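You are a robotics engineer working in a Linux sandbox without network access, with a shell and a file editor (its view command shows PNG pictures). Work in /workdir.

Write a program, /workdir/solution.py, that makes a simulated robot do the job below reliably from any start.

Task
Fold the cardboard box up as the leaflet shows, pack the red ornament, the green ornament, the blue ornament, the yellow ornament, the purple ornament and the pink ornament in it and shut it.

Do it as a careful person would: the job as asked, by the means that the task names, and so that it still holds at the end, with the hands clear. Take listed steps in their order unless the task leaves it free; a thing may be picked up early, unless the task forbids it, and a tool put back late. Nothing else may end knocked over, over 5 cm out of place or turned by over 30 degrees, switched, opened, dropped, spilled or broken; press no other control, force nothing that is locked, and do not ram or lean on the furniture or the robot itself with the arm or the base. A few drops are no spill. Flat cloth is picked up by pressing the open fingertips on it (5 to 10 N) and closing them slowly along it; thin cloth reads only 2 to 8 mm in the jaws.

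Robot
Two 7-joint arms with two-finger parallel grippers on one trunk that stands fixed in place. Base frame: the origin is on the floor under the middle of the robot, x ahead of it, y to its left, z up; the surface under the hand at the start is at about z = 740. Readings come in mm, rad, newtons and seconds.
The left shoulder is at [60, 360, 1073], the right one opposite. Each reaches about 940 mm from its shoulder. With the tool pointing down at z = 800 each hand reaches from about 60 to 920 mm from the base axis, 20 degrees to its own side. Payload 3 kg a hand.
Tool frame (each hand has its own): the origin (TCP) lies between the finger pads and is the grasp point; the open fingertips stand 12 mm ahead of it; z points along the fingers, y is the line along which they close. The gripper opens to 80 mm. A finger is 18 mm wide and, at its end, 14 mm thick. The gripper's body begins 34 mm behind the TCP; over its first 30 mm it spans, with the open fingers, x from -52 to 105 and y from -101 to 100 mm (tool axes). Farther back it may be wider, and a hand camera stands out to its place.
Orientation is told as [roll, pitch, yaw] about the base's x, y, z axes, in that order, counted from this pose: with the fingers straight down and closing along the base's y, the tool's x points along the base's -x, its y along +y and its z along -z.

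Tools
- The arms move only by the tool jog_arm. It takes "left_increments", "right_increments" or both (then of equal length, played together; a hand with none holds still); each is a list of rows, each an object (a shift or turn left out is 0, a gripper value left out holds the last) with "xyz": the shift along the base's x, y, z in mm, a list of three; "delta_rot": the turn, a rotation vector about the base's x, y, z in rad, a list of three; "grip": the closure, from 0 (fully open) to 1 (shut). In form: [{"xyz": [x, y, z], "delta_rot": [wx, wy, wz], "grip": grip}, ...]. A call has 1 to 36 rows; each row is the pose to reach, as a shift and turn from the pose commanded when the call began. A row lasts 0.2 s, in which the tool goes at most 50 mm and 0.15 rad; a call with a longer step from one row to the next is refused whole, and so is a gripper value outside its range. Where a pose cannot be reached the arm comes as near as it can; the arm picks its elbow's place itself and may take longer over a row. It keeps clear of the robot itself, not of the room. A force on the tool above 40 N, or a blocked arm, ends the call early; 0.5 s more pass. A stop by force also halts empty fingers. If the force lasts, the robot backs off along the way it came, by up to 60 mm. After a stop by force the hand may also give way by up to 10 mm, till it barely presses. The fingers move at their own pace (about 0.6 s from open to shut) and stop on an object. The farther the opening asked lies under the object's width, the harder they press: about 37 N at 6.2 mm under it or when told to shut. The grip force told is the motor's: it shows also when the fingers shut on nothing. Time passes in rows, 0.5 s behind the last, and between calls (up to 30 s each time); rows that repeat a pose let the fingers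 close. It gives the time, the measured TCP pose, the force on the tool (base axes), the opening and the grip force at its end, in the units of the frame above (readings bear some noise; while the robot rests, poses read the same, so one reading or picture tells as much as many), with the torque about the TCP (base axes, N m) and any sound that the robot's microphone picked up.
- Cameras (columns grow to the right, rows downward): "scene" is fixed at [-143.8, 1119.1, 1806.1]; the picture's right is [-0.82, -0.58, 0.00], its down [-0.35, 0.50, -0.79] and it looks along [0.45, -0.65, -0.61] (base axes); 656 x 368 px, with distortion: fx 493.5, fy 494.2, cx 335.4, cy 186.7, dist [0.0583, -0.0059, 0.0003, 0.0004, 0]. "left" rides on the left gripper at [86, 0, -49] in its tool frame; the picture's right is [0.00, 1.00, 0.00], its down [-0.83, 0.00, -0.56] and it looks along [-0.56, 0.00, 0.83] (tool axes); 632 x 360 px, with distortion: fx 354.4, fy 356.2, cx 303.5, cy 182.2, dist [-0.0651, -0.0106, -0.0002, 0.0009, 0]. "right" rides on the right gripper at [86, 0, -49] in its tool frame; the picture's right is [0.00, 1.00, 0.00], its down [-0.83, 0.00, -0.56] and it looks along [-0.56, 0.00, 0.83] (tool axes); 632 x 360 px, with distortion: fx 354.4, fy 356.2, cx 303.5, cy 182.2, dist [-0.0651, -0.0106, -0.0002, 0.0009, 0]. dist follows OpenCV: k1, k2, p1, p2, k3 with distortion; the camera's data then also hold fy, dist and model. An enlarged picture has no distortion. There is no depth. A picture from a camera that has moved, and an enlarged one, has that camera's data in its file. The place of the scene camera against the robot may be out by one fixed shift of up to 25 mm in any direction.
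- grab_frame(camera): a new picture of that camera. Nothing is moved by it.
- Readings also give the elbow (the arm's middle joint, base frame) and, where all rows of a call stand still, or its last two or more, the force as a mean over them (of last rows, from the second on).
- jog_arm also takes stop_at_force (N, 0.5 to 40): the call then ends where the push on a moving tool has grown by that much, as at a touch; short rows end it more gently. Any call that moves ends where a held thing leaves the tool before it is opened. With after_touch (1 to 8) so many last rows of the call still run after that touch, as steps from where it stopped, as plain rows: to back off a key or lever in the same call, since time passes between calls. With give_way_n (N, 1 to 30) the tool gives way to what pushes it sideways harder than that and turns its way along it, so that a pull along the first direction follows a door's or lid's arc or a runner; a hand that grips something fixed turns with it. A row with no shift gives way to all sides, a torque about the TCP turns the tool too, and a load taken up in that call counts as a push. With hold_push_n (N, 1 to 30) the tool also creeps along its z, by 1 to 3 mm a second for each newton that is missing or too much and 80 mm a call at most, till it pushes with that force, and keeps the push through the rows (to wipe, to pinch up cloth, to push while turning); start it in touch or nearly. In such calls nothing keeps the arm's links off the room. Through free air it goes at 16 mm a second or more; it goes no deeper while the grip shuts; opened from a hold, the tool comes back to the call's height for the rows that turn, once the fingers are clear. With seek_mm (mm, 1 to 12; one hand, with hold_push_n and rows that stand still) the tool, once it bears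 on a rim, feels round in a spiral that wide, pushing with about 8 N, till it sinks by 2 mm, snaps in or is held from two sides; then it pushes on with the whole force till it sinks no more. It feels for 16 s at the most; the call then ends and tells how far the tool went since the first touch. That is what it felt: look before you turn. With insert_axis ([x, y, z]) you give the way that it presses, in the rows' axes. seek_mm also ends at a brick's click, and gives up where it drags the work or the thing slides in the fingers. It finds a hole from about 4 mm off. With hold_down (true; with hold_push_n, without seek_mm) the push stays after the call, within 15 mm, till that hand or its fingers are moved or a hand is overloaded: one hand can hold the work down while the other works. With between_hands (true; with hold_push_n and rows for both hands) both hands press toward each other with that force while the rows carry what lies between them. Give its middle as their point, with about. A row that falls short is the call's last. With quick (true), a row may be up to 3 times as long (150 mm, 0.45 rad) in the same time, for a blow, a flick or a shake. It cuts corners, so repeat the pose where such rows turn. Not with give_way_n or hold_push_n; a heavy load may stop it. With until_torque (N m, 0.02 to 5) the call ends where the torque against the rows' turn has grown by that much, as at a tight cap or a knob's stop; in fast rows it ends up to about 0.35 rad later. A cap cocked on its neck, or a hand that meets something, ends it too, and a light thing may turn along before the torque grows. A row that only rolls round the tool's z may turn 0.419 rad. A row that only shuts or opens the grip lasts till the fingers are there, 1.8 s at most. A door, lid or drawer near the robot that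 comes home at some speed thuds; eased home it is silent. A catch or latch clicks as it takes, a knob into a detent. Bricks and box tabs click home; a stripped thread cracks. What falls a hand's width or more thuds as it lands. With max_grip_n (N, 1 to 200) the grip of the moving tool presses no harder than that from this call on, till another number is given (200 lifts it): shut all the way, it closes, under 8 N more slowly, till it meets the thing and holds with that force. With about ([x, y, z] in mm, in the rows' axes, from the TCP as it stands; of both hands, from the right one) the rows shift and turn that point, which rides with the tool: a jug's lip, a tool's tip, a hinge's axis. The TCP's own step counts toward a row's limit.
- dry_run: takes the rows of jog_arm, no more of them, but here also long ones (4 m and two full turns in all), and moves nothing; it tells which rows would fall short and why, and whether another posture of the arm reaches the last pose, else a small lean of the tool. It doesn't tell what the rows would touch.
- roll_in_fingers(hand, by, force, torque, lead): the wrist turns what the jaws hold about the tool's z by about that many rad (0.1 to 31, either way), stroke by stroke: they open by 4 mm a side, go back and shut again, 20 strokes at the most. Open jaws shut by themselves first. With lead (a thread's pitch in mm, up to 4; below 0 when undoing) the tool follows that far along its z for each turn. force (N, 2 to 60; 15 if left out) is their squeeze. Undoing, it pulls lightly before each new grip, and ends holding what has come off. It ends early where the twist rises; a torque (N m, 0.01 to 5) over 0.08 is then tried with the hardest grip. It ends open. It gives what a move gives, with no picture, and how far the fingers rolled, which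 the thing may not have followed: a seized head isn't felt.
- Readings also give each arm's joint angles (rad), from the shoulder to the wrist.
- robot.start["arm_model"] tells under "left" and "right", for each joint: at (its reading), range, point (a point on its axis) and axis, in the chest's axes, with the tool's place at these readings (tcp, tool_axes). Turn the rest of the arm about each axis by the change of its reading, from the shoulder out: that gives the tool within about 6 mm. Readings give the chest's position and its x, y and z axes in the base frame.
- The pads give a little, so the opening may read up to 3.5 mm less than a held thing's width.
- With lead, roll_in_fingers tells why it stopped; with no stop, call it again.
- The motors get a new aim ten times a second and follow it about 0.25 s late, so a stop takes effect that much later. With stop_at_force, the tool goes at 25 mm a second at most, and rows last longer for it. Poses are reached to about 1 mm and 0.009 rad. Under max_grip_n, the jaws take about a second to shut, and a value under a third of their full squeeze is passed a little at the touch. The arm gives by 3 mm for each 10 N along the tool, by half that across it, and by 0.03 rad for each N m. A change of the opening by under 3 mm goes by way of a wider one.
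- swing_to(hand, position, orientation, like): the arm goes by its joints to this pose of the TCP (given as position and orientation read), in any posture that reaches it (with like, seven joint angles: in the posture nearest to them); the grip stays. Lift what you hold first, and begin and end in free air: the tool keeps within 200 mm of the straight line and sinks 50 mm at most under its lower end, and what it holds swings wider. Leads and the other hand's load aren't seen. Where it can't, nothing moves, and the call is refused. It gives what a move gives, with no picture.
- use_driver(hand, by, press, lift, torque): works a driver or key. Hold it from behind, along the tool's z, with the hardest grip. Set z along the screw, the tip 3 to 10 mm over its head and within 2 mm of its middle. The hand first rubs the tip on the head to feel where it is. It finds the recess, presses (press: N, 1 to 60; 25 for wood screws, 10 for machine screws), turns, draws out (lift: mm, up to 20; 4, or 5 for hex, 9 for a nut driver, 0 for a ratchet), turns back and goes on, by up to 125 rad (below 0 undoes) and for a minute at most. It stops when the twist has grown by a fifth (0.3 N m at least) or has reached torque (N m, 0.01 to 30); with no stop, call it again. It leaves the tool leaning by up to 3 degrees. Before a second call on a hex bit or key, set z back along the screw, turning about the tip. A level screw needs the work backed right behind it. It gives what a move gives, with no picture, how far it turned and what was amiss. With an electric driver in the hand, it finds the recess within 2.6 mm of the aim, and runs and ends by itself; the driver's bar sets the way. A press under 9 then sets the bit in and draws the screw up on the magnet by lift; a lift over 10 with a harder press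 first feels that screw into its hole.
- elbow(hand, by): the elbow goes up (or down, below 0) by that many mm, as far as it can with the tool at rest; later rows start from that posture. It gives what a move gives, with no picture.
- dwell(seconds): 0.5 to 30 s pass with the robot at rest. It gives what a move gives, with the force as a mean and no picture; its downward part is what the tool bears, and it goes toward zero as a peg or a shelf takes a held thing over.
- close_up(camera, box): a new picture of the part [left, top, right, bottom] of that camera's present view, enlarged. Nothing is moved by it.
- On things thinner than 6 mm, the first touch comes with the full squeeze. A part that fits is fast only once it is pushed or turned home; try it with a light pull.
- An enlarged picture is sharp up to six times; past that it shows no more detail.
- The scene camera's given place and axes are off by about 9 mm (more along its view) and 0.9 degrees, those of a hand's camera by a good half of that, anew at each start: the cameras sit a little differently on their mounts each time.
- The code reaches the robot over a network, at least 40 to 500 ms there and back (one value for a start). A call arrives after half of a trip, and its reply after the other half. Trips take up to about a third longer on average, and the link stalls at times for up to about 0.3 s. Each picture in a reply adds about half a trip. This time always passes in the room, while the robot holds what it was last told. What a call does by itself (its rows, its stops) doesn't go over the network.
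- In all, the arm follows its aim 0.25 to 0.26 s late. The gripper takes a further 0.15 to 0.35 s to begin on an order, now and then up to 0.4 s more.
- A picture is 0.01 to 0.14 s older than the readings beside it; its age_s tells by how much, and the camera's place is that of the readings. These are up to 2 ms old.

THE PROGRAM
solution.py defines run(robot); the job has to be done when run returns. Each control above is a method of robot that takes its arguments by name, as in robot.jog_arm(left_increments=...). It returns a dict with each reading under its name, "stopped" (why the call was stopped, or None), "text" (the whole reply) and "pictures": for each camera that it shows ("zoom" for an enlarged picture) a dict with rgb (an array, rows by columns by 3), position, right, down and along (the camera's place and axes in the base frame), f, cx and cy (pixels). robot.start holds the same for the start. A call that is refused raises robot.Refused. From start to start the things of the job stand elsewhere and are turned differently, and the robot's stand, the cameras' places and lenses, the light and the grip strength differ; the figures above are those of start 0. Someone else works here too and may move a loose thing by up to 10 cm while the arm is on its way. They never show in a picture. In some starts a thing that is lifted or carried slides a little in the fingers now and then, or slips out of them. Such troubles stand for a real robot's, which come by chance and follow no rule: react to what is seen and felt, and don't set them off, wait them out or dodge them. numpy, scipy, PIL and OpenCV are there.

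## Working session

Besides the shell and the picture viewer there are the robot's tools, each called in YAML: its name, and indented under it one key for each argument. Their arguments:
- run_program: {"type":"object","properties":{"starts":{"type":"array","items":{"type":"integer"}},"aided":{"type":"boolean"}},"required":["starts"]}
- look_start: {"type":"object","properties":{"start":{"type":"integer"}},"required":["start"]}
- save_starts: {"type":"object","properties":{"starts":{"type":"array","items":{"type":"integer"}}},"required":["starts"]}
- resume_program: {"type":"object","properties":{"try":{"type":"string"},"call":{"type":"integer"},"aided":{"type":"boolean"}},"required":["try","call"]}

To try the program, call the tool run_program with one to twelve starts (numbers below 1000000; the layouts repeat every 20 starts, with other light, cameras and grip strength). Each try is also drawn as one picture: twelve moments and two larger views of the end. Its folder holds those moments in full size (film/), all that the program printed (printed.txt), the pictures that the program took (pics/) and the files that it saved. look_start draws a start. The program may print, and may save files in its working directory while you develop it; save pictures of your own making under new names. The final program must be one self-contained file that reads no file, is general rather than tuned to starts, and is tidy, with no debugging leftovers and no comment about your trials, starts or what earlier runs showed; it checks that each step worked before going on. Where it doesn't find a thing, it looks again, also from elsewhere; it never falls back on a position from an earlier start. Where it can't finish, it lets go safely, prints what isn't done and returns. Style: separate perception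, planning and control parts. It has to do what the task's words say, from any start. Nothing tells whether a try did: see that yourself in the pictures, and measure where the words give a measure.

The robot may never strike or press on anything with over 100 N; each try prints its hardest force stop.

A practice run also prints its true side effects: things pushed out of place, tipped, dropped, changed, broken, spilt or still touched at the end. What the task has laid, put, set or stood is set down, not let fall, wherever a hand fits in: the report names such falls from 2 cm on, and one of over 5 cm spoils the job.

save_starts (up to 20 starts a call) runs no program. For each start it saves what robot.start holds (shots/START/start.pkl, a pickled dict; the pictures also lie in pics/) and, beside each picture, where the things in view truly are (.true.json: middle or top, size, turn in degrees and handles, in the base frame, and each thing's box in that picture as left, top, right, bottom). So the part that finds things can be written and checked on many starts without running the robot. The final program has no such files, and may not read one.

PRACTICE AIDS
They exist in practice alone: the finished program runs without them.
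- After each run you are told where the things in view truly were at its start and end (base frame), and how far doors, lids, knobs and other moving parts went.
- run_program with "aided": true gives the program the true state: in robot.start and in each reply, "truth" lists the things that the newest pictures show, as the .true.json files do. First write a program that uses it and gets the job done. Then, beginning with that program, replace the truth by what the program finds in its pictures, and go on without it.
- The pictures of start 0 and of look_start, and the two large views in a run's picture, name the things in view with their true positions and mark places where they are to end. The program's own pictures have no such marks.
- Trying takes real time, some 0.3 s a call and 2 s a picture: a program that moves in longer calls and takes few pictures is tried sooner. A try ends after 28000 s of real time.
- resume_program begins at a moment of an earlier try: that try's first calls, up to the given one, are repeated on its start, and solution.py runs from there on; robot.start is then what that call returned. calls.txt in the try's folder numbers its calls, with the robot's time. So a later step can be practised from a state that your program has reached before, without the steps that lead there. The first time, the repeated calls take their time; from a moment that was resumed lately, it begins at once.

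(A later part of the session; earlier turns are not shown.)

```bash
cd /workdir && cat src/20_perception.py src/22_room.py
```

```text
# ======================================================================================
# Perception
# ======================================================================================

CARD_TINT = 0.4                                 # how much redder than the table the card is, as log(red / blue)
WELL_FOUND = 0.6                                # a share of the box's outline


def sample(image, pixels, outside=0.0):
    """Values of an image between its pixels."""
    flat = pixels.reshape(-1, 2).astype(np.float32)
    padded = np.resize(flat, (math.ceil(max(len(flat), 1) / 1000), 1000, 2))
    values = cv2.remap(image, padded, None, cv2.INTER_LINEAR, borderValue=[outside] * 3)
    return values.reshape(-1, *image.shape[2:])[:len(flat)].reshape(*pixels.shape[:-1], *image.shape[2:])


def first_hit(eye, rays, solids):
    """For each ray the index of the nearest convex solid that it meets (-1 for none) and how far that is."""
    planes = solids.astype(np.float32)
    slope = planes[..., :3] @ rays.T.astype(np.float32)
    slope[np.abs(slope) < 1e-9] = 1e-9
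    reach = (planes[..., 3] - planes[..., :3] @ eye.astype(np.float32))[..., None] / slope
    enter = np.where(slope < 0, reach, 0).max(1).clip(0)
    leave = np.where(slope > 0, reach, np.inf).min(1)
    depth = np.where(enter < leave, enter, np.inf)
    nearest = depth.min(0)
    return np.where(np.isfinite(nearest), depth.argmin(0), -1), nearest


class Camera:
    """What is learnt about a hand camera: how it sits on its mount and how it shows the table's white."""

    def __init__(self):
        self.mount, self.white = np.zeros(6), None


class View:
    """A picture without distortion, with its camera and with the hands that hide parts of it."""

    def __init__(self, picture, camera, hands):
        self.camera, self.hands = camera, hands + (0, 0, 0, 5)
        self.place = vec(*picture['position'])
        self.axes = np.stack([unit(vec(*picture[name])) for name in ('right', 'down', 'along')], 1)
        self.focal, self.centre = vec(picture['f'], picture.get('fy', picture['f'])), vec(picture['cx'], picture['cy'])
        matrix = vec((self.focal[0], 0, self.centre[0]), (0, self.focal[1], self.centre[1]), (0, 0, 1))
        rgb = cv2.undistort(np.ascontiguousarray(picture['rgb']), matrix, vec(*picture.get('dist', [0] * 5)))
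        self.size = vec(*rgb.shape[1::-1])
        self.rgb = cv2.GaussianBlur(rgb.astype(np.float32), (0, 0), 0.7)
        logs = np.log(self.rgb + 6)
        if camera.white is None:
            bright = logs[logs[..., 2] > np.percentile(logs[..., 2], 80)]
            camera.white = np.median(bright - bright.mean(1, keepdims=True), 0)
        self.logs = logs - camera.white
        self.light, self.tint = self.logs.mean(2), self.logs[..., 0] - self.logs[..., 2]
        green = 2 * self.logs[..., 1] - self.logs[..., 0] - self.logs[..., 2]
        self.chroma = np.dstack([self.tint, green])
        self.card = np.clip(self.tint / CARD_TINT * 2 - 0.5, 0, 1) * np.clip((0.4 - np.abs(green)) / 0.16, 0, 1)
        ridges = cv2.morphologyEx(self.light, cv2.MORPH_BLACKHAT, cv2.getStructuringElement(cv2.MORPH_ELLIPSE, (9, 9)))
        self.ridges = cv2.GaussianBlur(ridges, (0, 0), 1)

    def eye(self):
        mount = self.camera.mount
        return self.place + self.axes @ mount[:3], self.axes @ Rotation.from_rotvec(np.radians(mount[3:])).as_matrix()

    def project(self, points):
        place, axes = self.eye()
        local = (points - place) @ axes
        return local[..., :2] / np.maximum(local[..., 2:], 1) * self.focal + self.centre

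    def rays(self, pixels):
        flat = (pixels - self.centre) / self.focal
        return unit(np.concatenate([flat, np.ones_like(flat[..., :1])], -1)) @ self.eye()[1].T

    def at_height(self, pixels, z):
        place, rays = self.eye()[0], self.rays(pixels)
        return place + rays * (z - place[2]) / np.minimum(rays[..., 2:], -1e-3)

    def contains(self, pixels, margin=3):
        return np.all((pixels > margin) & (pixels < self.size - 1 - margin), -1)

    def meets(self, pixels, box=None):
        """What each pixel shows and how far off: a panel's index, a higher one for a hand, or -1."""
        solids = self.hands if box is None else np.concatenate([moved_solids(PANEL_SOLIDS, *box.placements()), self.hands])
        return first_hit(self.eye()[0], self.rays(pixels), solids)


Edges = namedtuple('Edges', 'panels points pixels normals')


def projected_edges(view, box):
    """The outline points in a picture: the middle of the card's edge, how squarely the camera
    sees that edge, and the Edges at its outer rim."""
    axes, shifts = (x[EDGE_PANEL] for x in box.placements())
    middle, along, out = (np.einsum('nij,nj->ni', axes, x) for x in (EDGE_POINT, EDGE_ALONG, EDGE_OUT))
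    middle += shifts
    pixels = view.project(middle)
    normals = unit(view.project(middle + along) - pixels + 1e-9)[:, ::-1] * (1, -1)
    normals *= np.sign(np.sum(normals * (view.project(middle + out) - pixels), 1))[:, None]
    face = np.sign(np.sum(normals * (view.project(middle + axes[..., 2]) - pixels), 1))[:, None]
    rim = Edges(EDGE_PANEL, EDGE_POINT + PLY * face * W, view.project(middle + PLY * face * axes[..., 2]), normals)
    return middle, np.sum(out * unit(view.eye()[0] - middle), 1), rim


def outer_edges(view, box):
    """The points of the box's outline against the background, with their normals in the picture."""
    edges = projected_edges(view, box)[2]
    for offset in (1.0, 4.0):
        free = view.meets(edges.pixels + offset * edges.normals, box)[0] < 0
        edges = Edges(*[x[free] for x in edges])
    return edges


def match_edges(view, edges, reach):
    """How far along its normal each outline point finds card ending against the table; nan where it doesn't."""
    steps = np.arange(-reach - 3, reach + 3.01, 0.5)
    pixels = edges.pixels[:, None] + steps[:, None] * edges.normals[:, None]
    card, blue = sample(view.card, pixels, np.nan), sample(view.rgb[..., 2], pixels, np.nan)
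    rise = np.nan_to_num((blue[:, 2:] - blue[:, :-2])[:, 4:-4] / (blue[:, 10:] + 10))
    ends = np.nan_to_num(card[:, :-10] - card[:, 10:])
    steps = steps[5:-5]
    score = np.where(ends > 0.35, rise, 0) * np.exp(-0.5 * (steps / (reach + 1)) ** 2)
    best, rows = score[:, 1:-1].argmax(1) + 1, np.arange(len(score))
    before, peak, after = (rise[rows, best + k] for k in (-1, 0, 1))
    offset = steps[best] + 0.25 * np.clip((before - after) / np.minimum(before - 2 * peak + after, -1e-6), -2, 2)
    return np.where(score[rows, best] > 0.04, offset, np.nan)


def fit_box(views, box, folds=(), place=True, cameras=(), reaches=(12, 7, 4, 3)):
    """Fits the box's outline to the views by its place, the named folds and the cameras' mounts.

    Returns the box and the share of its outline that was found where it should be.
    """
    def build(values):
        for k, camera in enumerate(cameras):
            camera.mount = values[3 + len(folds) + 6 * k:][:6]
        return Box(Frame(*values[:3]), {**box.folds, **dict(zip(folds, values[3:]))})

    def places(values, matches):
        state = build(values)
        return np.concatenate([np.sum(view.project(state.locate(e.panels, e.points)) * e.normals, 1)
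                               for view, e in matches])

    start = vec(*box.frame.origin[:2], box.frame.angle, *[box.folds[name] for name in folds], *[0] * 6 * len(cameras))
    spread = vec(*(30, 30, 10) * np.full(3, 1 if place else 1e-5), *[12] * len(folds), *[3, 3, 3, .3, .3, .3] * len(cameras))
    values, found = start.copy(), 0.0
    values[3 + len(folds):] = np.ravel([camera.mount for camera in cameras])
    for reach in reaches:
        state = build(values)
        matches = [(view, outer_edges(view, state)) for view in views]
        matches = [(view, Edges(*[x[view.contains(e.pixels)] for x in e])) for view, e in matches]
        offsets = np.concatenate([match_edges(view, e, reach) for view, e in matches])
        good = np.isfinite(offsets)
        if good.sum() < 12:
            return box, 0.0
        now = places(values, matches)
        slopes = np.stack([(places(values + 0.01 * step, matches) - now) / 0.01 for step in np.eye(len(values))], 1)[good]
        change = np.zeros(len(values))
        for scale in np.geomspace(reach / 2, max(reach / 8, 0.5), 5):
            weighted = slopes.T / (1 + ((offsets[good] - slopes @ change) / scale) ** 2) / (3 * scale ** 2)
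            change = np.linalg.solve(weighted @ slopes + np.diag(spread ** -2),
                                     weighted @ offsets[good] + (start - values) / spread ** 2)
        values = values + change
        found = np.sum(np.abs(offsets[good] - slopes @ change) < 1.5) / len(offsets)
    return build(values), found


def search_box(views, box, span, turns):
    """The place, within the span and the turns of the given one, where the box's outline fits best."""
    shifts = np.stack(np.meshgrid(*[np.arange(-span, span + 1, 14.0)] * 2, [0]), -1).reshape(-1, 1, 3)
    angles = np.arange(-turns, turns + 1, 4.0)
    scores = np.zeros((len(angles), len(shifts)))
    for view in views:
        card = cv2.GaussianBlur(view.card, (0, 0), 3)
        edges = outer_edges(view, box)
        edges = Edges(*[x[::max(len(x) // 100, 1)] for x in edges])
        for k, angle in enumerate(angles):
            pixels = view.project(box.placed(box.frame.moved(angle=angle)).locate(edges.panels, edges.points) + shifts)
            step = sample(card, pixels - 9 * edges.normals, np.nan) - sample(card, pixels + 9 * edges.normals, np.nan)
            scores[k] += np.nansum(step, 1)
    k, shift = np.unravel_index(scores.argmax(), scores.shape)
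    return box.placed(Frame(*(box.frame.origin + shifts[shift, 0])[:2], box.frame.angle + angles[k]))


def edge_evidence(view, box):
    """How well the picture bears out the edges: as card ending against the table, or as dark cut lines."""
    middle, facing, rim = projected_edges(view, box)
    pixels = view.project(middle)
    shown = view.contains(pixels) & (view.meets(pixels, box)[1] > np.linalg.norm(middle - view.eye()[0], axis=1) - 6)
    inner, outer = (rim.pixels + side * 2 * rim.normals for side in (-1, 1))
    alone = view.meets(outer, box)[0] < 0
    dark = np.minimum(sample(view.ridges, pixels) / 0.2, 1.5) * np.clip(facing * 2, 0, 1)
    step = np.minimum(np.abs(sample(view.light, outer) - sample(view.light, inner)) / 0.5, 1)
    card = sample(view.card, inner)
    seen = np.where(alone, np.maximum(card - sample(view.card, outer), 0) * (1 + step) / 2, step / 2)
    return np.sum(shown * (alone | EDGE_IS_CUT) * (np.maximum(seen, dark) + card - 1.3))


def coverage(view, box):
    """How much more card than other things the box would cover in the picture."""
    pixels = np.mgrid[4:view.size[0] - 4:8, 4:view.size[1] - 4:8].reshape(2, -1).T
    shown = view.meets(pixels, box)[0]
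    return np.sum(sample(view.card, pixels[(shown >= 0) & (shown < len(NAMES))]) - 0.5)


def search_lid(views, box):
    """The angles of the back wall and the lid, roughly, at which the box covers the most card."""
    states = [box.folded({'back wall': wall, 'lid': lid}) for wall, lid in product(range(0, 91, 9), repeat=2)]
    return max(states, key=lambda state: sum(coverage(view, state) for view in views))


def measure_fold(views, box, name):
    """The angle at which the panel fits the views best."""
    def evidence(angle):
        state = box.folded({name: angle})
        return sum(edge_evidence(view, state) + coverage(view, state) for view in views)

    rough = max(range(-40, 131, 3) if 'ear' in name else range(-3, 116, 3), key=evidence)
    return max(rough + np.arange(-2.0, 2.1), key=evidence)


def track_box(views, box, expected, held):
    """Finds the box near where it was and measures the folds for which an angle is expected."""
    def better(*fits):
        return max(fits, key=lambda fit: fit[1])

    fit = fit_box(views, box.folded(expected))
    if fit[1] < WELL_FOUND and not held:
        fit = better(fit, fit_box(views, search_box(views, fit[0], 112, 32)))
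    if 'lid' in expected:
        hinges = ('back wall', 'lid')
        fit = better(*[fit_box(views, start, hinges) for start in (fit[0], search_lid(views, fit[0]))])
    box = fit[0]
    for fold in expected:
        box = box.folded({fold: measure_fold(views, box, fold)})
    return fit_box(views, box) if expected else fit


def taken_cells(views, box):
    """A 2 mm grid round the flat blank, and which of its cells don't show bare table or the blank."""
    xs, ys = box.frame.origin[0] + np.arange(-260, 420, 2.0), box.frame.origin[1] + np.arange(-220, 221, 2.0)
    cells = np.stack(np.broadcast_arrays(xs[:, None], ys, TABLE_Z), -1)
    blank = np.zeros(cells.shape[:2], np.uint8)
    for panel in PANELS.values():
        corners = box.frame.to_base(np.pad(panel.outline, ((0, 0), (0, 1))))
        cv2.fillConvexPoly(blank, np.int32((corners[:, 1::-1] - (ys[0], xs[0])) / 2 + 0.5), 1)
    blank, near_blank = (ndimage.maximum_filter(blank, size) > 0 for size in (5, 15))
    seen, taken = np.zeros_like(blank), np.zeros_like(blank)
    for view in views:
        pixels = view.project(cells)
        shown = view.contains(pixels, 8) & ~blank
        shown[shown] = view.meets(pixels[shown])[0] < 0
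        tint, light = sample(cv2.GaussianBlur(view.tint, (0, 0), 1), pixels), sample(view.light, pixels)
        table = shown & near_blank
        taken |= shown & ((np.abs(tint - np.median(tint[table])) > 0.05) | (light < np.median(light[table]) - 1)
                          | (ndimage.grey_closing(light, 5) - light > 0.15))
        seen |= shown
    return xs, ys, ~blank & (~seen | ndimage.binary_opening(taken, np.ones((2, 2))))


def free_span(places, taken, inside):
    return places[taken & (places < inside)].max(initial=places[0]), places[taken & (places > inside)].min(initial=places[-1])


def free_length(views, box):
    """The x of the table's near edge and of whatever stands beyond the blank."""
    xs, ys, taken = taken_cells(views, box)
    rows = ndimage.maximum_filter1d(taken[:, np.abs(ys - box.frame.origin[1]) < 130], 3, axis=0).mean(1) > 0.2
    return free_span(xs, rows, box.frame.origin[0])


def free_width(views, box, x):
    """The y of the things to the right and to the left of the blank, around that x."""
    xs, ys, taken = taken_cells(views, box)
    return free_span(ys, taken[np.abs(xs - x) < 60].mean(0) > 0.15, box.frame.origin[1])
```

```bash
cd /workdir && cat src/24_ornaments.py src/30_planning.py
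```

```text
# ---- The ornaments: wooden discs with a coloured face inside a pale rim

COLOURS = {'red': (0.85, -0.6), 'green': (0.03, 0.62), 'blue': (-0.5, -0.1), 'yellow': (1.0, 0.6),
           'purple': (-0.1, -0.56), 'pink': (0.3, -0.38)}
PLAIN = ((0, 0), (0.25, 0.06), (0.45, 0.08), (0.7, 0.12), (1.0, 0.14))      # white, pale wood and card
FACE_RADIUS = 18.0


def fit_face(view, colour, centre):
    """Fits a level circle to the face's outline.  Returns its centre and the share of the outline that fits.

    Only from near by does the circle's size tell its height.
    """
    ring = vec(*[(cos(a), sin(a), 0) for a in range(0, 360, 6)])
    contrast = vec(*COLOURS[colour]) - PLAIN[1]
    strength = ((view.chroma - PLAIN[1]) @ contrast / (contrast @ contrast)).astype(np.float32)
    height, found = centre[2], 0.0
    slack = 12 if np.linalg.norm(centre - view.place) < 190 else 0.01
    for reach in (7, 3):
        radii = FACE_RADIUS + np.arange(-reach, reach, 0.25)
        pixels = view.project(centre + radii[:, None] * ring[:, None])
        values = np.clip(sample(strength, pixels, np.nan), 0, 1)
        fall = np.nan_to_num(values[:, :-6] - values[:, 6:]) * np.linspace(1, 1.3, len(radii) - 6)
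        edge = pixels[np.arange(len(ring)), fall.argmax(1) + 3][fall.max(1) > 0.35]
        if len(edge) < 12:
            return centre, 0.0

        def misses(c):
            return np.append(np.linalg.norm(view.at_height(edge, c[2]) - c, axis=1) - FACE_RADIUS, (c[2] - height) / slack)

        fit = least_squares(misses, centre, loss='cauchy', f_scale=0.4)
        centre, found = fit.x, np.sum(np.abs(fit.fun[:-1]) < 1.2) / len(ring)
    return centre, found


def round_patches(view, mask, z):
    """The middles of the mask's patches that would be as big as an ornament's face at that height."""
    closed = cv2.morphologyEx(mask, cv2.MORPH_CLOSE, np.ones((3, 3)))
    for contour in cv2.findContours(closed, cv2.RETR_EXTERNAL, cv2.CHAIN_APPROX_SIMPLE)[0]:
        hull = cv2.convexHull(contour)[:, 0]
        outline = view.at_height(hull.astype(float), z)[:, :2].astype(np.float32)
        middle, radius = cv2.minEnclosingCircle(outline)
        if len(hull) > 4 and 14 < radius < 26 and cv2.contourArea(outline) > 550:
            if mask[cv2.fillConvexPoly(np.zeros_like(mask), hull, 1) > 0].mean() > 0.45:
                yield vec(*middle, z)


def find_ornaments(view, level):
    """The middle of each coloured face in the view; they are expected about that high above the table."""
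    shades = vec(*COLOURS.values(), *PLAIN).astype(np.float32)
    nearest = np.sum((view.chroma[..., None, :] - shades) ** 2, -1).argmin(-1)
    faces = {}
    for index, colour in enumerate(COLOURS):
        mask = ((nearest == index) & (view.light > 3.1)).astype(np.uint8)
        fits = [fit_face(view, colour, middle) for middle in round_patches(view, mask, TABLE_Z + level)]
        face, found = max(fits, key=lambda fit: fit[1], default=(None, 0))
        if found > 0.45:
            faces[colour] = face
    return faces


# ======================================================================================
# Planning: hand paths in the box frame.  They are laid out for the left hand; mirrored()
# gives the right hand's.
# ======================================================================================

MIRROR = np.diag([1.0, -1.0, 1.0])


def mirrored(hand, path):
    if hand == 'left':
        return list(path)
    return [Pose(MIRROR @ p.position, MIRROR @ p.axes @ MIRROR, p.opening) for p in path]


def upright(yaw=-90.0, lean=0.0, pitch=0.0):
    """Tool axes with the fingers down; the wrist leans to the left and pitches to the front."""
    return turn(V, -pitch) @ turn(U, -lean) @ turn(W, yaw) @ TOOL_DOWN


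def touching(at, axes, opening, point=(0, 0, 0)):
    """The pose that brings a point of the tool to a place."""
    return Pose(vec(*at) - axes @ vec(*point), axes, opening)


def shifted(pose, u=0.0, v=0.0, w=0.0, opening=None):
    return Pose(pose.position + vec(u, v, w), pose.axes, pose.opening if opening is None else opening)


def descent(pose):
    """The way down to a pose, slow enough at its end to touch softly."""
    return [shifted(pose, w=w) for w in (30, 14, 9, 6, 4.8, 3.6, 2.4, 1.2, 0)]


# ---- Looking

def watch_pose(u=20.0, v=125.0, w=235.0):
    """Above and beside the box, with the hand camera looking across it."""
    return Pose(vec(u, v, w), upright(), OPEN)


def lid_watch_pose():
    """High enough to show the raised lid clear of the fingers."""
    return watch_pose(55, 85, 300)


def survey_pose(eye, aim):
    """Puts the hand camera at the eye, looking ahead and down at the aim's u."""
    pitch = math.degrees(math.atan2(aim - eye[0], eye[2])) - CAMERA_SLANT
    return touching(eye, upright(0, 0, pitch), OPEN, CAMERA_PLACE)


# ---- Where to work

def folding_place(near, far):
    """The x for the flat blank: all of it on the table, and well within both arms' reach."""
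    return min(max(500, near + 170), far - 277)


def lane_middle(y, right, left):
    """The y that leaves the fingers room on both sides of the blank."""
    margin = min(160, (left - right) / 2)
    return min(max(y, right + margin), left - margin)


def closing_place(near, far):
    """The x for the box once its front wall is up."""
    return min(max(490, near + 90), far - 277)


def slide_frames(start, goal):
    """Squares the box up in its lane, then moves it along."""
    squared = Frame(start.origin[0], goal.origin[1], goal.angle)
    frames = []
    for a, b in ((start, squared), (squared, goal)):
        count = math.ceil(max(np.linalg.norm(b.origin - a.origin) / 8, abs(b.angle - a.angle) / 2.5))
        frames += [a.towards(b, (k + 1) / count) for k in range(count)]
    return frames


# ---- Holding

def press_pose():
    """Open fingertips on the base and the flat lid, out of the other hand's way."""
    return Pose(vec(88, 58, 16), upright(lean=8), OPEN)


def pinch_pose(w=27.0, opening=SHUT, tipped=0.0):
    """Jaws across the double front wall; the box may be tipped up about its front edge."""
    tip, edge = turn(V, -tipped), vec(-70, 0, 0)
    return Pose(edge + tip @ (vec(-66, 58, w) - edge), tip @ upright(), opening)


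# ---- The sides

def side_pose(v, w, lean=0.0):
    return touching((0, v, w), upright(lean=lean), 48, (-HALF_FINGER, 0, TIP))


def drag_pose():
    """Fingertips that bear lightly on the flat side."""
    return side_pose(106, 0.3, -8)


def side_landing():
    return side_pose(129.5, -1, -8)


def side_lift_path():
    """The finger's face squeezes against the edge of the side, which rises with it."""
    def lifted(angle):
        radius = np.interp(angle, [12, 16, 25, 30], [31.5, 32.5, 32.5, 34.5])
        height = (radius + (SIDE_HEIGHT - radius) * max(0, 1 - angle / 40)) * sin(angle)
        return side_pose(HALF_WIDTH + radius * cos(angle), height, -8 * max(0, 1 - angle / 60))

    return ([side_pose(v, 0, -8) for v in (127, 124, 121, 118, 118, 118)]
            + [lifted(a) for a in (4, 8, 12, 12, 16, 20, 25, 25, *range(30, 71, 5))]
            + [side_pose(102, 46), side_pose(115, 46), side_pose(128, 50)])


def side_push(angle):
    """The fingertip on the outer face of the side."""
    if angle < 90:
        return side_pose(HALF_WIDTH + SIDE_HEIGHT * cos(angle) + PLY * sin(angle),
                         max(1, PLY + SIDE_HEIGHT * sin(angle) - 11))
    return side_pose(HALF_WIDTH + 28 * cos(angle) + PLY * sin(angle), PLY + 28 * sin(angle) - PLY * cos(angle))


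def side_crease_paths():
    """Folds the side far over, so that it springs back upright."""
    come = [shifted(side_push(20), v=8, w=w) for w in (70, 45, 25, 10, 0)]
    over = [side_push(a) for a in (*range(20, 150, 8), 150, 150, 157, 157, 164, 164, 170)]
    return come + over, [side_push(a) for a in np.linspace(150, 65, 7)] + [side_pose(106, 70)]


def side_nudge_paths():
    """Sets a side upright again that its front ear has dragged outward."""
    def at(v, w):
        return touching((-45, v, w), upright(), SHUT, (-HALF_FINGER, 0, TIP))

    return [at(108, 60), at(108, 22), at(98, 22), at(90, 22), at(86.5, 22)], [at(100, 22), at(100, 70)]


# ---- The ears

def ear_push(end, angle, w=13.0):
    """Shut fingers on the outer face of the front (end -1) or back (end 1) ear."""
    if angle < 0:
        at, face = vec(end * 96, 89.4 - 47 * sin(angle), w), 1
    else:
        if angle <= 90:
            radius, face = np.interp(angle, [0, 30, 55, 90], [32, 36, 42, 38.6]), 1
        else:
            radius, face = np.interp(angle, [90, 110, 160], [20.6, 19.5, 28]), -1
        at = (vec(end * EAR_HINGE, 88, w) + radius * vec(end * cos(angle), -sin(angle), 0)
              + PLY * vec(end * sin(angle), cos(angle), 0))
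    away = vec(end * max(sin(angle), 0), max(cos(angle), 0), 0)
    axes = Rotation.from_rotvec(np.cross(W, away) * math.radians(10)).as_matrix() @ upright()
    return touching(at, axes, SHUT, (-HALF_FINGER * face, -end * FINGER, TIP))


def ear_paths(end):
    """Folds the ear far in, so that it springs back square; then the way off it."""
    come = [shifted(ear_push(end, -45), u=-end * u, w=w) for u, w in ((60, 60), (45, 20), (25, 5), (0, 0))]
    over = [ear_push(end, a) for a in (-30, -15, *np.linspace(0, 160, 15))]
    return come + over, [ear_push(end, a) for a in np.linspace(145, 75, 4)] + [ear_push(end, 75, 55)]


# ---- The front wall and the inner wall that is rolled over it

def strip_pose(u, w, pitch, opening=44.0, outside=False):
    """The tip of the rear finger, by its outer face or its pad, at the front strip."""
    point = (0, opening / 2 + FINGER * outside, TIP)
    return touching((u, 12, w), upright(pitch=pitch), opening, point)


def strip_edge(angle, radius, pitch=-3.0):
    return strip_pose(-HALF_LENGTH - radius * cos(angle), radius * sin(angle), pitch, outside=True)


def strip_face(wall, bend, radius, pitch=30.0, outside=False):
    """On the outer face of the inner wall, which is bent so far from the front wall."""
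    top = min(max(bend - 11, bend / 2), 85)
    point = (vec(-HALF_LENGTH, 0, PLY) + WALL_HEIGHT * heading(180 - wall) + WALL_TOP * heading(180 - wall - top)
             + radius * heading(180 - wall - bend) + PLY * heading(270 - wall - bend))
    return strip_pose(point[0], point[2], pitch, outside=outside)


def strip_leave_path():
    return [strip_pose(-135, 72, 0, outside=True), strip_pose(-170, 72, 0, outside=True)]


def wall_raise_path():
    """Goes under the lifted strip and pushes it upright."""
    return ([strip_pose(-165, w, 2, outside=True) for w in (72, 35, 20, 12)]
            + [strip_edge(a, 78, a / 2) for a in range(8, 61, 6)]
            + [strip_face(wall, 10, 32, outside=True) for wall in (65, 75, 84)])


def roll_paths():
    """Bends the inner wall over the ears; then shuts the jaws on it, which brings its tabs over the slots."""
    bend = ([strip_face(*at, outside=True) for at in ((90, 18, 32), (91, 30, 32), (91, 30, 32), (91, 45, 34),
                                                      (91, 58, 38), (91, 58, 38))]
            + [strip_face(*at) for at in ((91, 64, 29), (91, 68, 30), (91, 68, 30), (88, 76, 30), (88, 84, 30), (88, 92, 30),
                                          (88, 92, 30), (88, 98, 30), (88, 104, 30), (88, 104, 30), (88, 113, 30, 27),
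                                          (88, 122, 30, 23))])
    down = [strip_pose(-41, 24, 12, 38), strip_pose(-45, 19, 0, 30), strip_pose(-45, 19, 0, 30)]
    return bend, down


def latch_pose(u=-66.0, w=12.0, pitch=0.0, opening=SHUT):
    return strip_pose(u, w, pitch, opening)


# ---- The back wall, the wings and the flap

def lid_point(wall, lid, along, inward=0.0):
    """A point of the lid's middle line for these angles of the back wall and the lid."""
    return (vec(HALF_LENGTH, 0, PLY) + WALL_HEIGHT * heading(wall)
            + along * heading(wall + lid) + inward * heading(wall + lid + 90))


def wing_lift(wall, lid, lean=25.0, tipped=0.0):
    """Slanted fingers under the edge of the flat wing."""
    edge = vec(-70, 0, 0)
    at = edge + turn(V, -tipped) @ (lid_point(wall, lid, 90, -PLY) + 113 * V - edge)
    return touching(at, upright(lean=lean), SHUT, (-HALF_FINGER, -FINGER, -TIP))


def back_wall_paths():
    """The holder tips the box, the lifter reaches under the lid; pairs of their paths, then the lifter's own two."""
    under = wing_lift(0, 0, tipped=16)
    tipping = [pinch_pose(), pinch_pose(tipped=16)], [shifted(under, v=35, w=30), shifted(under, v=35, w=-14)]
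    reach = [shifted(under, v=v, w=-14) for v in (24, 12, 0)] + [shifted(under, w=-7), under, under]
    tips, walls = np.linspace(14, 0, 6), np.linspace(5, 35, 6)
    lowering = ([pinch_pose(tipped=16)] * len(reach) + [pinch_pose(tipped=t) for t in tips],
                reach + [wing_lift(a, min(0.6 * a, 9), tipped=t) for t, a in zip(tips, walls)])
    up = [wing_lift(a, 9, np.interp(a, [35, 60], [25, 35])) for a in range(42, 91, 7)] + [wing_lift(91, 14, 35)]
    off = shifted(wing_lift(42, 0), v=40)
    down = [wing_lift(*at, 35) for at in ((80, 8), (70, 5), (60, 2), (50, 0), (42, 0))] + [off, shifted(off, w=70)]
    return tipping, lowering, up, down


def wing_grip(wall, lid, wing, opening, radius=22.0, inward=0.0, facing=None):
    """Jaws on the wing, coming slantwise from its front end."""
    angle = wall + lid if facing is None else facing
    along = heading(angle)
    out = V * cos(wing) + heading(angle + 90) * sin(wing)
    z, x = -along * cos(35) - out * sin(35), out * cos(35) - along * sin(35)
    at = lid_point(wall, lid, 98, inward) + LID_HALF_WIDTH * V + radius * out
    return Pose(at, np.stack([x, np.cross(z, x), z], 1), opening)


def wing_paths(top=100.0):
    """Grips the wing; folds it; lets it spring back in the jaws and leaves it."""
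    rest = 0.52 * top
    grip = [wing_grip(45, 4, 0, OPEN, 75, 15, 65), wing_grip(45, 4, 0, OPEN, 22, 15, 65), wing_grip(65, 5, 0, OPEN, 22, 30),
            wing_grip(65, 5, 0, OPEN, 22, 30), wing_grip(65, 5, 0, 48, 22, 20), wing_grip(65, 5, 0, 20, 22, 6),
            wing_grip(65, 5, 0, SHUT)]
    fold = [wing_grip(65, 5, a, SHUT) for a in np.linspace(7, top, 14)]
    leave = ([wing_grip(wall, 5, a, SHUT) for wall, a in zip(np.linspace(62, 46, 6), np.linspace(top - 8, rest, 6))]
             + [wing_grip(46, 5, rest, 20)] * 3 + [wing_grip(46, 5, rest, 20, 70)])
    return grip, fold, leave


def flap_grip(wall, flap, opening, radius=19.0, inward=0.0, v=45.0):
    """Jaws on the flap, coming from its free edge."""
    angle = wall + 5 + flap
    at = lid_point(wall, 5, LID_LENGTH) + radius * heading(angle) + inward * heading(angle + 90) + v * V
    return Pose(at, upright(pitch=angle - 90), opening)


def flap_paths(top=105.0):
    """Grips the flap; folds it; lets it spring back in the jaws and leaves it."""
    rest = 0.52 * top
    grip = [flap_grip(45, 15, OPEN, 75, 15, 75), flap_grip(45, 15, OPEN, 19, 15), flap_grip(55, 7, OPEN, 19, 25),
            flap_grip(62, 0, OPEN, 19, 30), flap_grip(62, 0, OPEN, 19, 30), flap_grip(62, 0, 48, 19, 20),
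            flap_grip(62, 0, 20, 19, 6), flap_grip(62, 0, SHUT)]
    fold = [flap_grip(np.interp(a, [0, 40, top], [62, 60, 40]), a, SHUT) for a in np.linspace(7, top, 15)]
    leave = ([flap_grip(44, a, SHUT) for a in np.linspace(top - 8, rest, 6)]
             + [flap_grip(44, rest, 20)] * 3 + [flap_grip(44, rest, 20, 70)])
    return grip, fold, leave


# ---- Packing.  These poses are the right hand's own, not mirrored.

FLOOR = 2 * PLY
GRIP_DEPTH = 9.0                                # how far the fingertips reach down an ornament
PICK_OPENING, PUT_OPENING = 60.0, 45.5
CARRY_LEVEL = 66.0                              # of the face, which takes the ornament just over the walls
PACKING_ROOM = vec((-30, -55), (38, 55))        # for the ornaments' middles, clear of the flap and the wings

# u, v and the hand's yaw, in an order that leaves the fingers room beside each ornament.
SLOTS = ((1, -9, -20), (38, 19, 30), (38, -38, -35), (8, 55, 88), (-30, 27, -5), (-11, -55, 66))


# From where the right hand looks for ornaments: beside the box, over it, then farther afield.
SEARCH_PLACES = ((0, 300), (0, 30), (0, 170), (-150, 200), (150, 300), (0, 430), (-150, 30), (0, -100))


def in_box(face):
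    return abs(face[0]) < HALF_LENGTH - 10 and abs(face[1]) < HALF_WIDTH - 10


def well_packed(face):
    """Whether an ornament lies where the wings and the flap can pass it."""
    return face[0] > PACKING_ROOM[0, 0] - 4 and abs(face[1]) < PACKING_ROOM[1, 1] + 4


def ornament_grip(face, yaw, opening):
    """Jaws round the ornament whose face has its middle there."""
    return Pose(face + (TIP - GRIP_DEPTH) * W, upright(yaw), opening)


def at_level(pose, level):
    """The grip, raised or lowered till the face is at that level."""
    return shifted(pose, w=level + TIP - GRIP_DEPTH - pose.position[2])


def carry_path(start, end):
    """From one grip's place to above another's, low and clear of the raised lid."""
    outer = max(start.position[1], end.position[1], key=abs)
    gate = Pose(vec(0, np.clip(outer, -150, 150), 0), end.axes, start.opening)
    return [at_level(pose, CARRY_LEVEL)._replace(opening=start.opening) for pose in (start, gate, end)]


def obstacles(box, faces):
    """Points on the card and on the rims of those ornaments, in the box frame."""
    rim = ORNAMENT_RADIUS * vec(*[(cos(a), sin(a), 0) for a in range(0, 360, 10)])
    return np.concatenate([box.frame.to_local(box.locate(CARD_PANEL, CARD_POINT))] + [face + rim for face in faces])


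def pick_pose(box, face, others):
    """The grip on an ornament that keeps the hand clear of the box and of the other ornaments."""
    points = obstacles(box, others)

    def merit(choice):
        yaw, opening = choice
        return min(clearance(ornament_grip(face, *choice), points), 8) + opening / 5 - abs(yaw - 45) / 90

    return ornament_grip(face, *max(product(range(-75, 106, 15), (PICK_OPENING, 50)), key=merit))


def put_pose(box, packed):
    """Where the next ornament goes: in or near its slot, else wherever there is room, else on top of another one."""
    points = obstacles(box, packed)

    def room(u, v, yaw, level=FLOOR):
        face = vec(u, v, level + ORNAMENT_HEIGHT)
        gaps = [np.linalg.norm((face - other)[:2]) - 2 * ORNAMENT_RADIUS for other in packed if other[2] > level + 6]
        pose = ornament_grip(face, yaw, PUT_OPENING)
        return min(clearance(pose, points), *gaps, 4), pose

    def best(choices):
        return max((room(*choice) for choice in choices), key=lambda found: round(found[0]))

    u, v, yaw = next((slot for slot in SLOTS if all(np.linalg.norm(slot[:2] - face[:2]) > 15 for face in packed)))
    yaws = range(-75, 91, 15)
    near = [(*np.clip((u + du, v + dv), *PACKING_ROOM), yaw + dyaw) for dyaw, du, dv in product((0, -8, 8), *[(0, -2, 2)] * 2)]
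    anywhere = product(*np.linspace(*PACKING_ROOM, 12).T, yaws)
    on_top = [(*np.clip(face[:2], *PACKING_ROOM), yaw, FLOOR + ORNAMENT_HEIGHT) for face in packed for yaw in yaws]
    for choices in (near, anywhere, on_top):
        spare, pose = best(choices)
        if spare >= 1.5:
            return pose
    raise Trouble('there is no room for it in the box')


# ---- Shutting the lid

def flap_point(wall, lid, direction, radius):
    """A point on the outer face of the flap, which points that way."""
    return lid_point(wall, lid, LID_LENGTH) + radius * heading(direction) + PLY * heading(direction - 90)


def lid_push(wall, lid, lean=0.0, pitch=0.0, v=35.0, radius=9.0):
    """The inner finger on the flap's root, where its push bears down on the box."""
    at = flap_point(wall, lid, min(wall + lid + 60, 180 + pitch), radius) + v * V
    return touching(at, upright(-180, lean, pitch), OPEN, (-HALF_FINGER, OPEN / 2, TIP))


def lid_straddle(lid, v):
    """As lid_push, with the outer finger beside the left wing at v."""
    lean, pitch, radius = (np.interp(lid, [38, 74], span) for span in ((25, 21), (0, 12), (9, 2)))
    return lid_push(90, lid, lean, pitch, v - OPEN * cos(lean), radius)


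def wing_push(lid, v):
    """Shut fingers beside the wing."""
    axes = upright(lean=20, pitch=np.interp(lid, [38, 74], [-20, 12]))
    return touching(lid_point(90, lid, 97, 17) + v * V, axes, SHUT, (-HALF_FINGER, 0, TIP))


def front_stop():
    return touching((-HALF_LENGTH - PLY, 0, 25), upright(0, 0, 20), OPEN, (-HALF_FINGER, 0, TIP))


def back_stop():
    return touching((HALF_LENGTH + PLY, 0, 35), upright(-180, 0, -12), OPEN, (-HALF_FINGER, 0, TIP))


def flap_push(lid, flap):
    return touching(flap_point(90, lid, 90 + lid + flap, 16), upright(0, 0, 12), OPEN, (-HALF_FINGER, 0, TIP))


def lid_press(lid):
    return touching(lid_point(90, lid, 116, -PLY), upright(0, 0, 12), OPEN, (HALF_FINGER, 0, TIP))


def lid_raise_paths(wall, lid):
    """The pusher's and the stop's way to the box; then the pusher's, which brings the lid half over."""
    come = ([shifted(lid_push(wall, lid), u=15, w=w) for w in (70, 30, 10, 0)],
            [shifted(front_stop(), u=-15, w=w) for w in (85, 30, 5)] + [shifted(front_stop(), u=-1)])
    stages = [(*at, 0) for at in zip(np.linspace(wall, 82, 7), np.linspace(0, 6, 7))]
    stages += [(88, 8, 0), (90, 13, 0), (90, 13, 0), (90, 19, 5), (90, 24, 11), (90, 29, 17), (90, 34, 22), (90, 38, 25)]
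    return come, [lid_push(raised, np.clip(lid, bent, 38), lean) for raised, bent, lean in stages]


def stop_to_wing_path():
    return [shifted(front_stop(), u=-15), shifted(front_stop(), u=-40, w=35), Pose(vec(-110, 110, 110), upright(-45), SHUT),
            Pose(vec(-50, 150, 120), upright(), SHUT), wing_push(38, 112)]


def wings_in_paths():
    """Pairs of paths: both hands squeeze the wings; lower the lid by them; and let go."""
    def both(places):
        return [lid_straddle(*at) for at in places], [wing_push(*at) for at in places]

    squeeze = both([(38, v) for v in (104, 98, 92, 87, 83, 80, 78.5, 78.5, 80)])
    lower = both([(lid, 80) for lid in (42, 46, 50, 50, 55, 60, 60, 65, 70, 74)])
    straddler, pusher = both([(74, 84), (74, 90), (74, 90)])
    leave = (straddler + [shifted(straddler[-1], w=w) for w in (5, 10, 20, 30, 50)],
             pusher + [wing_push(74, v) for v in (95, 100, 110, 120, 125)])
    return squeeze, lower, leave


def flap_tuck_paths(lid):
    """The stop's and the pusher's way to the box; then the pusher's, which puts the flap behind the front wall."""
    first = flap_push(lid, 54)
    come = ([Pose(vec(100, 60, 150), back_stop().axes, OPEN), shifted(back_stop(), u=6, w=55), shifted(back_stop(), u=6),
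             back_stop()],
            [Pose(vec(-120, 60, 150), first.axes, OPEN), shifted(first, u=-30, w=40), shifted(first, u=-30),
             shifted(first, u=-20)])
    bend = ([shifted(first, u=u) for u in (-15, -10, -5, 0)] + [flap_push(lid, a) for a in (65, 75, 85, 85)]
            + [shifted(flap_push(lid, 95), u=4)] + [shifted(flap_push(lid, 105), u=6.5)] * 3)
    last = flap_push(79.5, 103)
    lower = [shifted(flap_push(a, 103), u=6.5) for a in (*np.linspace(lid, 79.5, 4)[1:], 79.5)]
    return come, bend + lower + [shifted(last, u=-2), shifted(last, u=-12), shifted(last, u=-14, w=30)]


def back_stop_leave_path():
    return [shifted(back_stop(), u=10), shifted(back_stop(), u=15, w=55), Pose(vec(100, 200, 180), upright(-120), OPEN)]


def lid_shut_paths():
    """Presses the lid home; then the way off it."""
    return ([shifted(lid_press(79), w=15)] + [lid_press(lid) for lid in (79, 82, 85, 88, 90, 91)],
            [shifted(lid_press(90), w=w) for w in (10, 60)])
```

```bash
cd /workdir && cat src/40_arms.py src/50_bench.py
```

```text
# ======================================================================================
# Control: the arms
# ======================================================================================

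ROW_LENGTH, ROW_TURN, ROWS_A_CALL = 45.0, 0.14, 36


def rotation_between(start, end):
    return Rotation.from_matrix(end.axes @ start.axes.T).as_rotvec()


def blend(start, end, share):
    axes = Rotation.from_rotvec(share * rotation_between(start, end)).as_matrix() @ start.axes
    return Pose(start.position + share * (end.position - start.position), axes, end.opening)


class Arms:
    """Plays paths of hand poses, given in the base frame, and keeps the latest readings."""

    def __init__(self, robot):
        self.robot, self.reading = robot, robot.start
        self.aim = {hand: self.pose(hand) for hand in HANDS}
        self.heard, self.lost = '', False

    def pose(self, hand):
        axes = Rotation.from_euler('xyz', self.reading[hand + '_orientation']).as_matrix() @ TOOL_DOWN
        return Pose(vec(*self.reading[hand + '_position']), axes, self.reading[hand + '_opening'])

    def force(self, hand):
        return vec(*self.reading[hand + '_wrist_force'])

    def picture(self, camera):
        return self.robot.grab_frame(camera=camera)['pictures'][camera]

    def move(self, paths, step=ROW_LENGTH, rest=0, **options):
        """Moves the hands together through equally long paths.  True if a touch ended the move."""
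        rows = self._rows(paths, step)
        rows += rows[-1:] * rest
        while rows:
            call = rows[:ROWS_A_CALL]
            increments = {hand + '_increments': [self._increment(hand, row[hand]) for row in call] for hand in paths}
            self._note(self.robot.jog_arm(**increments, **options))
            stopped, text = self.reading['stopped'], self.reading['text']
            if not stopped and 'out of reach' not in text:
                self.aim.update(call[-1])
                rows = rows[len(call):]
                continue
            if 'as much as was asked' in text:
                for hand in paths:
                    self._stopped_on_way(hand, call[-1][hand])
                return True
            for hand in paths:
                self.aim[hand] = self.pose(hand)._replace(opening=call[0][hand].opening)
            if 'held thing' not in text:
                raise Mishap('the arm was stopped: %s' % (stopped or 'a place is out of reach'))
            self.lost = True
            rows = self._rows({hand: [row[hand] for row in rows[self._last_row() - 1:]] for hand in paths}, step)
        return False

    def swing(self, hand, pose, posture):
        """Goes to the pose by the joints, into the posture nearest to the given one."""
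        orientation = Rotation.from_matrix(pose.axes @ TOOL_DOWN.T).as_euler('xyz')
        self._note(self.robot.swing_to(hand=hand, position=pose.position.tolist(),
                                       orientation=orientation.tolist(), like=list(posture)))
        if self.reading['stopped']:
            self.aim[hand] = self.pose(hand)
            raise Mishap('the arm was stopped: %s' % self.reading['stopped'])
        self.aim[hand] = pose._replace(opening=self.aim[hand].opening)

    def _rows(self, paths, step):
        rows, last = [], {hand: self.aim[hand] for hand in paths}
        for poses in zip(*paths.values()):
            goal = dict(zip(paths, poses))
            count = math.ceil(max(max(np.linalg.norm(goal[hand].position - last[hand].position) / step,
                                      np.linalg.norm(rotation_between(last[hand], goal[hand])) / ROW_TURN, 1)
                                  for hand in paths))
            rows += [{hand: blend(last[hand], goal[hand], (k + 1) / count) for hand in paths} for k in range(count)]
            last = goal
        return rows

    def _increment(self, hand, pose):
        return {'xyz': (pose.position - self.aim[hand].position).tolist(),
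                'delta_rot': rotation_between(self.aim[hand], pose).tolist(),
                'grip': float(np.clip(1 - pose.opening / OPEN, 0, 1))}

    def _stopped_on_way(self, hand, goal):
        aim = self.aim[hand]
        way = goal.position - aim.position
        self.aim[hand] = blend(aim, goal, (self.pose(hand).position - aim.position) @ way / max(way @ way, 1e-9))

    def _last_row(self):
        return int(self.reading['text'].split('stopped in row ')[1].split()[0])

    def _note(self, reading):
        self.reading = reading
        self.heard += ' '.join(line for line in reading['text'].split('\n') if line.startswith('heard'))


# ======================================================================================
# Control: hands and eyes at the box
# ======================================================================================

POSTURE = {'left': (1.7, -1, -1.4, 2.5, -1, 1.3, -0.6), 'right': (0, 0, 0, 2.3, 0, 0.8, -1.5)}
CLEAR_HEIGHT = 100.0                            # above this the fingers pass over the box


class Bench:
    """Moves the hands along paths in the box frame, holds the box and keeps track of it by sight."""

    def __init__(self, robot):
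        self.arms = Arms(robot)
        self.cameras = {hand: Camera() for hand in HANDS}
        self.box = Box(Frame(500, 140, 0))
        self.holder, self.pinching = None, False

    # ---- Moving

    def move(self, paths, rest=1, frame=None, **options):
        """Plays paths that are laid out for the left hand; a shorter one waits at its end."""
        count = max(len(path) for path in paths.values())
        frame = frame or self.box.frame
        return self.arms.move({hand: frame.path(mirrored(hand, path + path[-1:] * (count - len(path))))
                               for hand, path in paths.items()}, rest=rest, **options)

    def local(self, hand, pose):
        """A pose of the base frame as the paths tell it."""
        frame = self.box.frame
        return mirrored(hand, [Pose(frame.to_local(pose.position), frame.axes.T @ pose.axes, pose.opening)])[0]

    def aim(self, hand):
        return self.local(hand, self.arms.aim[hand])

    def pose(self, hand):
        return self.local(hand, self.arms.pose(hand))

    def force(self, hand):
        return self.arms.force(hand) @ self.box.frame.axes * (1, SIDE[hand], 1)

    def stand_by(self, *hands, pose=None):
        """Lifts the hands clear and brings them, in their usual posture, to where they see the box."""
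        pose = pose or watch_pose()
        rise = {hand: max(CLEAR_HEIGHT - self.aim(hand).position[2], 0) for hand in hands}
        self.move({hand: [shifted(self.aim(hand), w=rise[hand]), pose] for hand in hands}, rest=0)
        for hand in hands:
            self.arms.swing(hand, self.box.frame.path(mirrored(hand, [pose]))[0], POSTURE[hand])

    # ---- Looking

    def view(self, hand):
        solids = np.concatenate([hand_solids(self.arms.pose(other), other != hand) for other in HANDS])
        return View(self.arms.picture(hand), self.cameras[hand], solids)

    def look(self, hands, expected=None):
        """Finds the box anew and measures the folds that are expected to have changed."""
        box, found = track_box([self.view(hand) for hand in hands], self.box, expected or {}, bool(self.holder))
        if found < 0.45:
            raise Mishap('the box is not in sight')
        self.box = box

    def check_place(self, hands):
        """Makes sure that the box is still where it was, and returns where it is seen now."""
        box, found = fit_box([self.view(hand) for hand in hands], self.box)
        if found < WELL_FOUND or not box.frame.near(self.box.frame, 5, 2):
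            raise Mishap('the box is not where it was')
        return box

    def hover(self, paths):
        """Brings the hands over the box and checks its place before they go down."""
        self.move(paths)
        self.check_place(HANDS)

    # ---- Holding

    def press(self, hand):
        """Holds the blank down."""
        pose = press_pose()
        self.hover({hand: [shifted(pose, w=60)]})
        self.move({hand: [shifted(pose, w=w) for w in (35, 20, 10, 6)]}, rest=0)
        if not self.move({hand: [shifted(pose, w=-6)]}, step=1.5, rest=0, stop_at_force=4):
            raise Mishap('the holding hand did not meet the card')
        self.holder, self.pinching = hand, False
        self.move({hand: [self.aim(hand)]}, rest=4, hold_push_n=24, hold_down=True, insert_axis=[0, 0, -1])

    def pinch(self, hand):
        """Holds the box by its double front wall."""
        self.hover({hand: [pinch_pose(95, 30)]})
        self.move({hand: [pinch_pose(50, 30)]}, rest=0)
        self.move({hand: [pinch_pose(opening=30)]}, step=12)
        self.holder, self.pinching = hand, True
        self.move({hand: [pinch_pose()]})
        if not 4 < self.pose(hand).opening < 13:
            raise Mishap('the fingers missed the front wall')

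    def release(self):
        """The holding hand lets go and rises clear."""
        hand, self.holder = self.holder, None
        if hand:
            pose = self.aim(hand)
            if self.pinching:
                pose = pose._replace(opening=30)
                self.move({hand: [pose]})
            self.move({hand: [shifted(pose, w=75)]}, rest=0)
```

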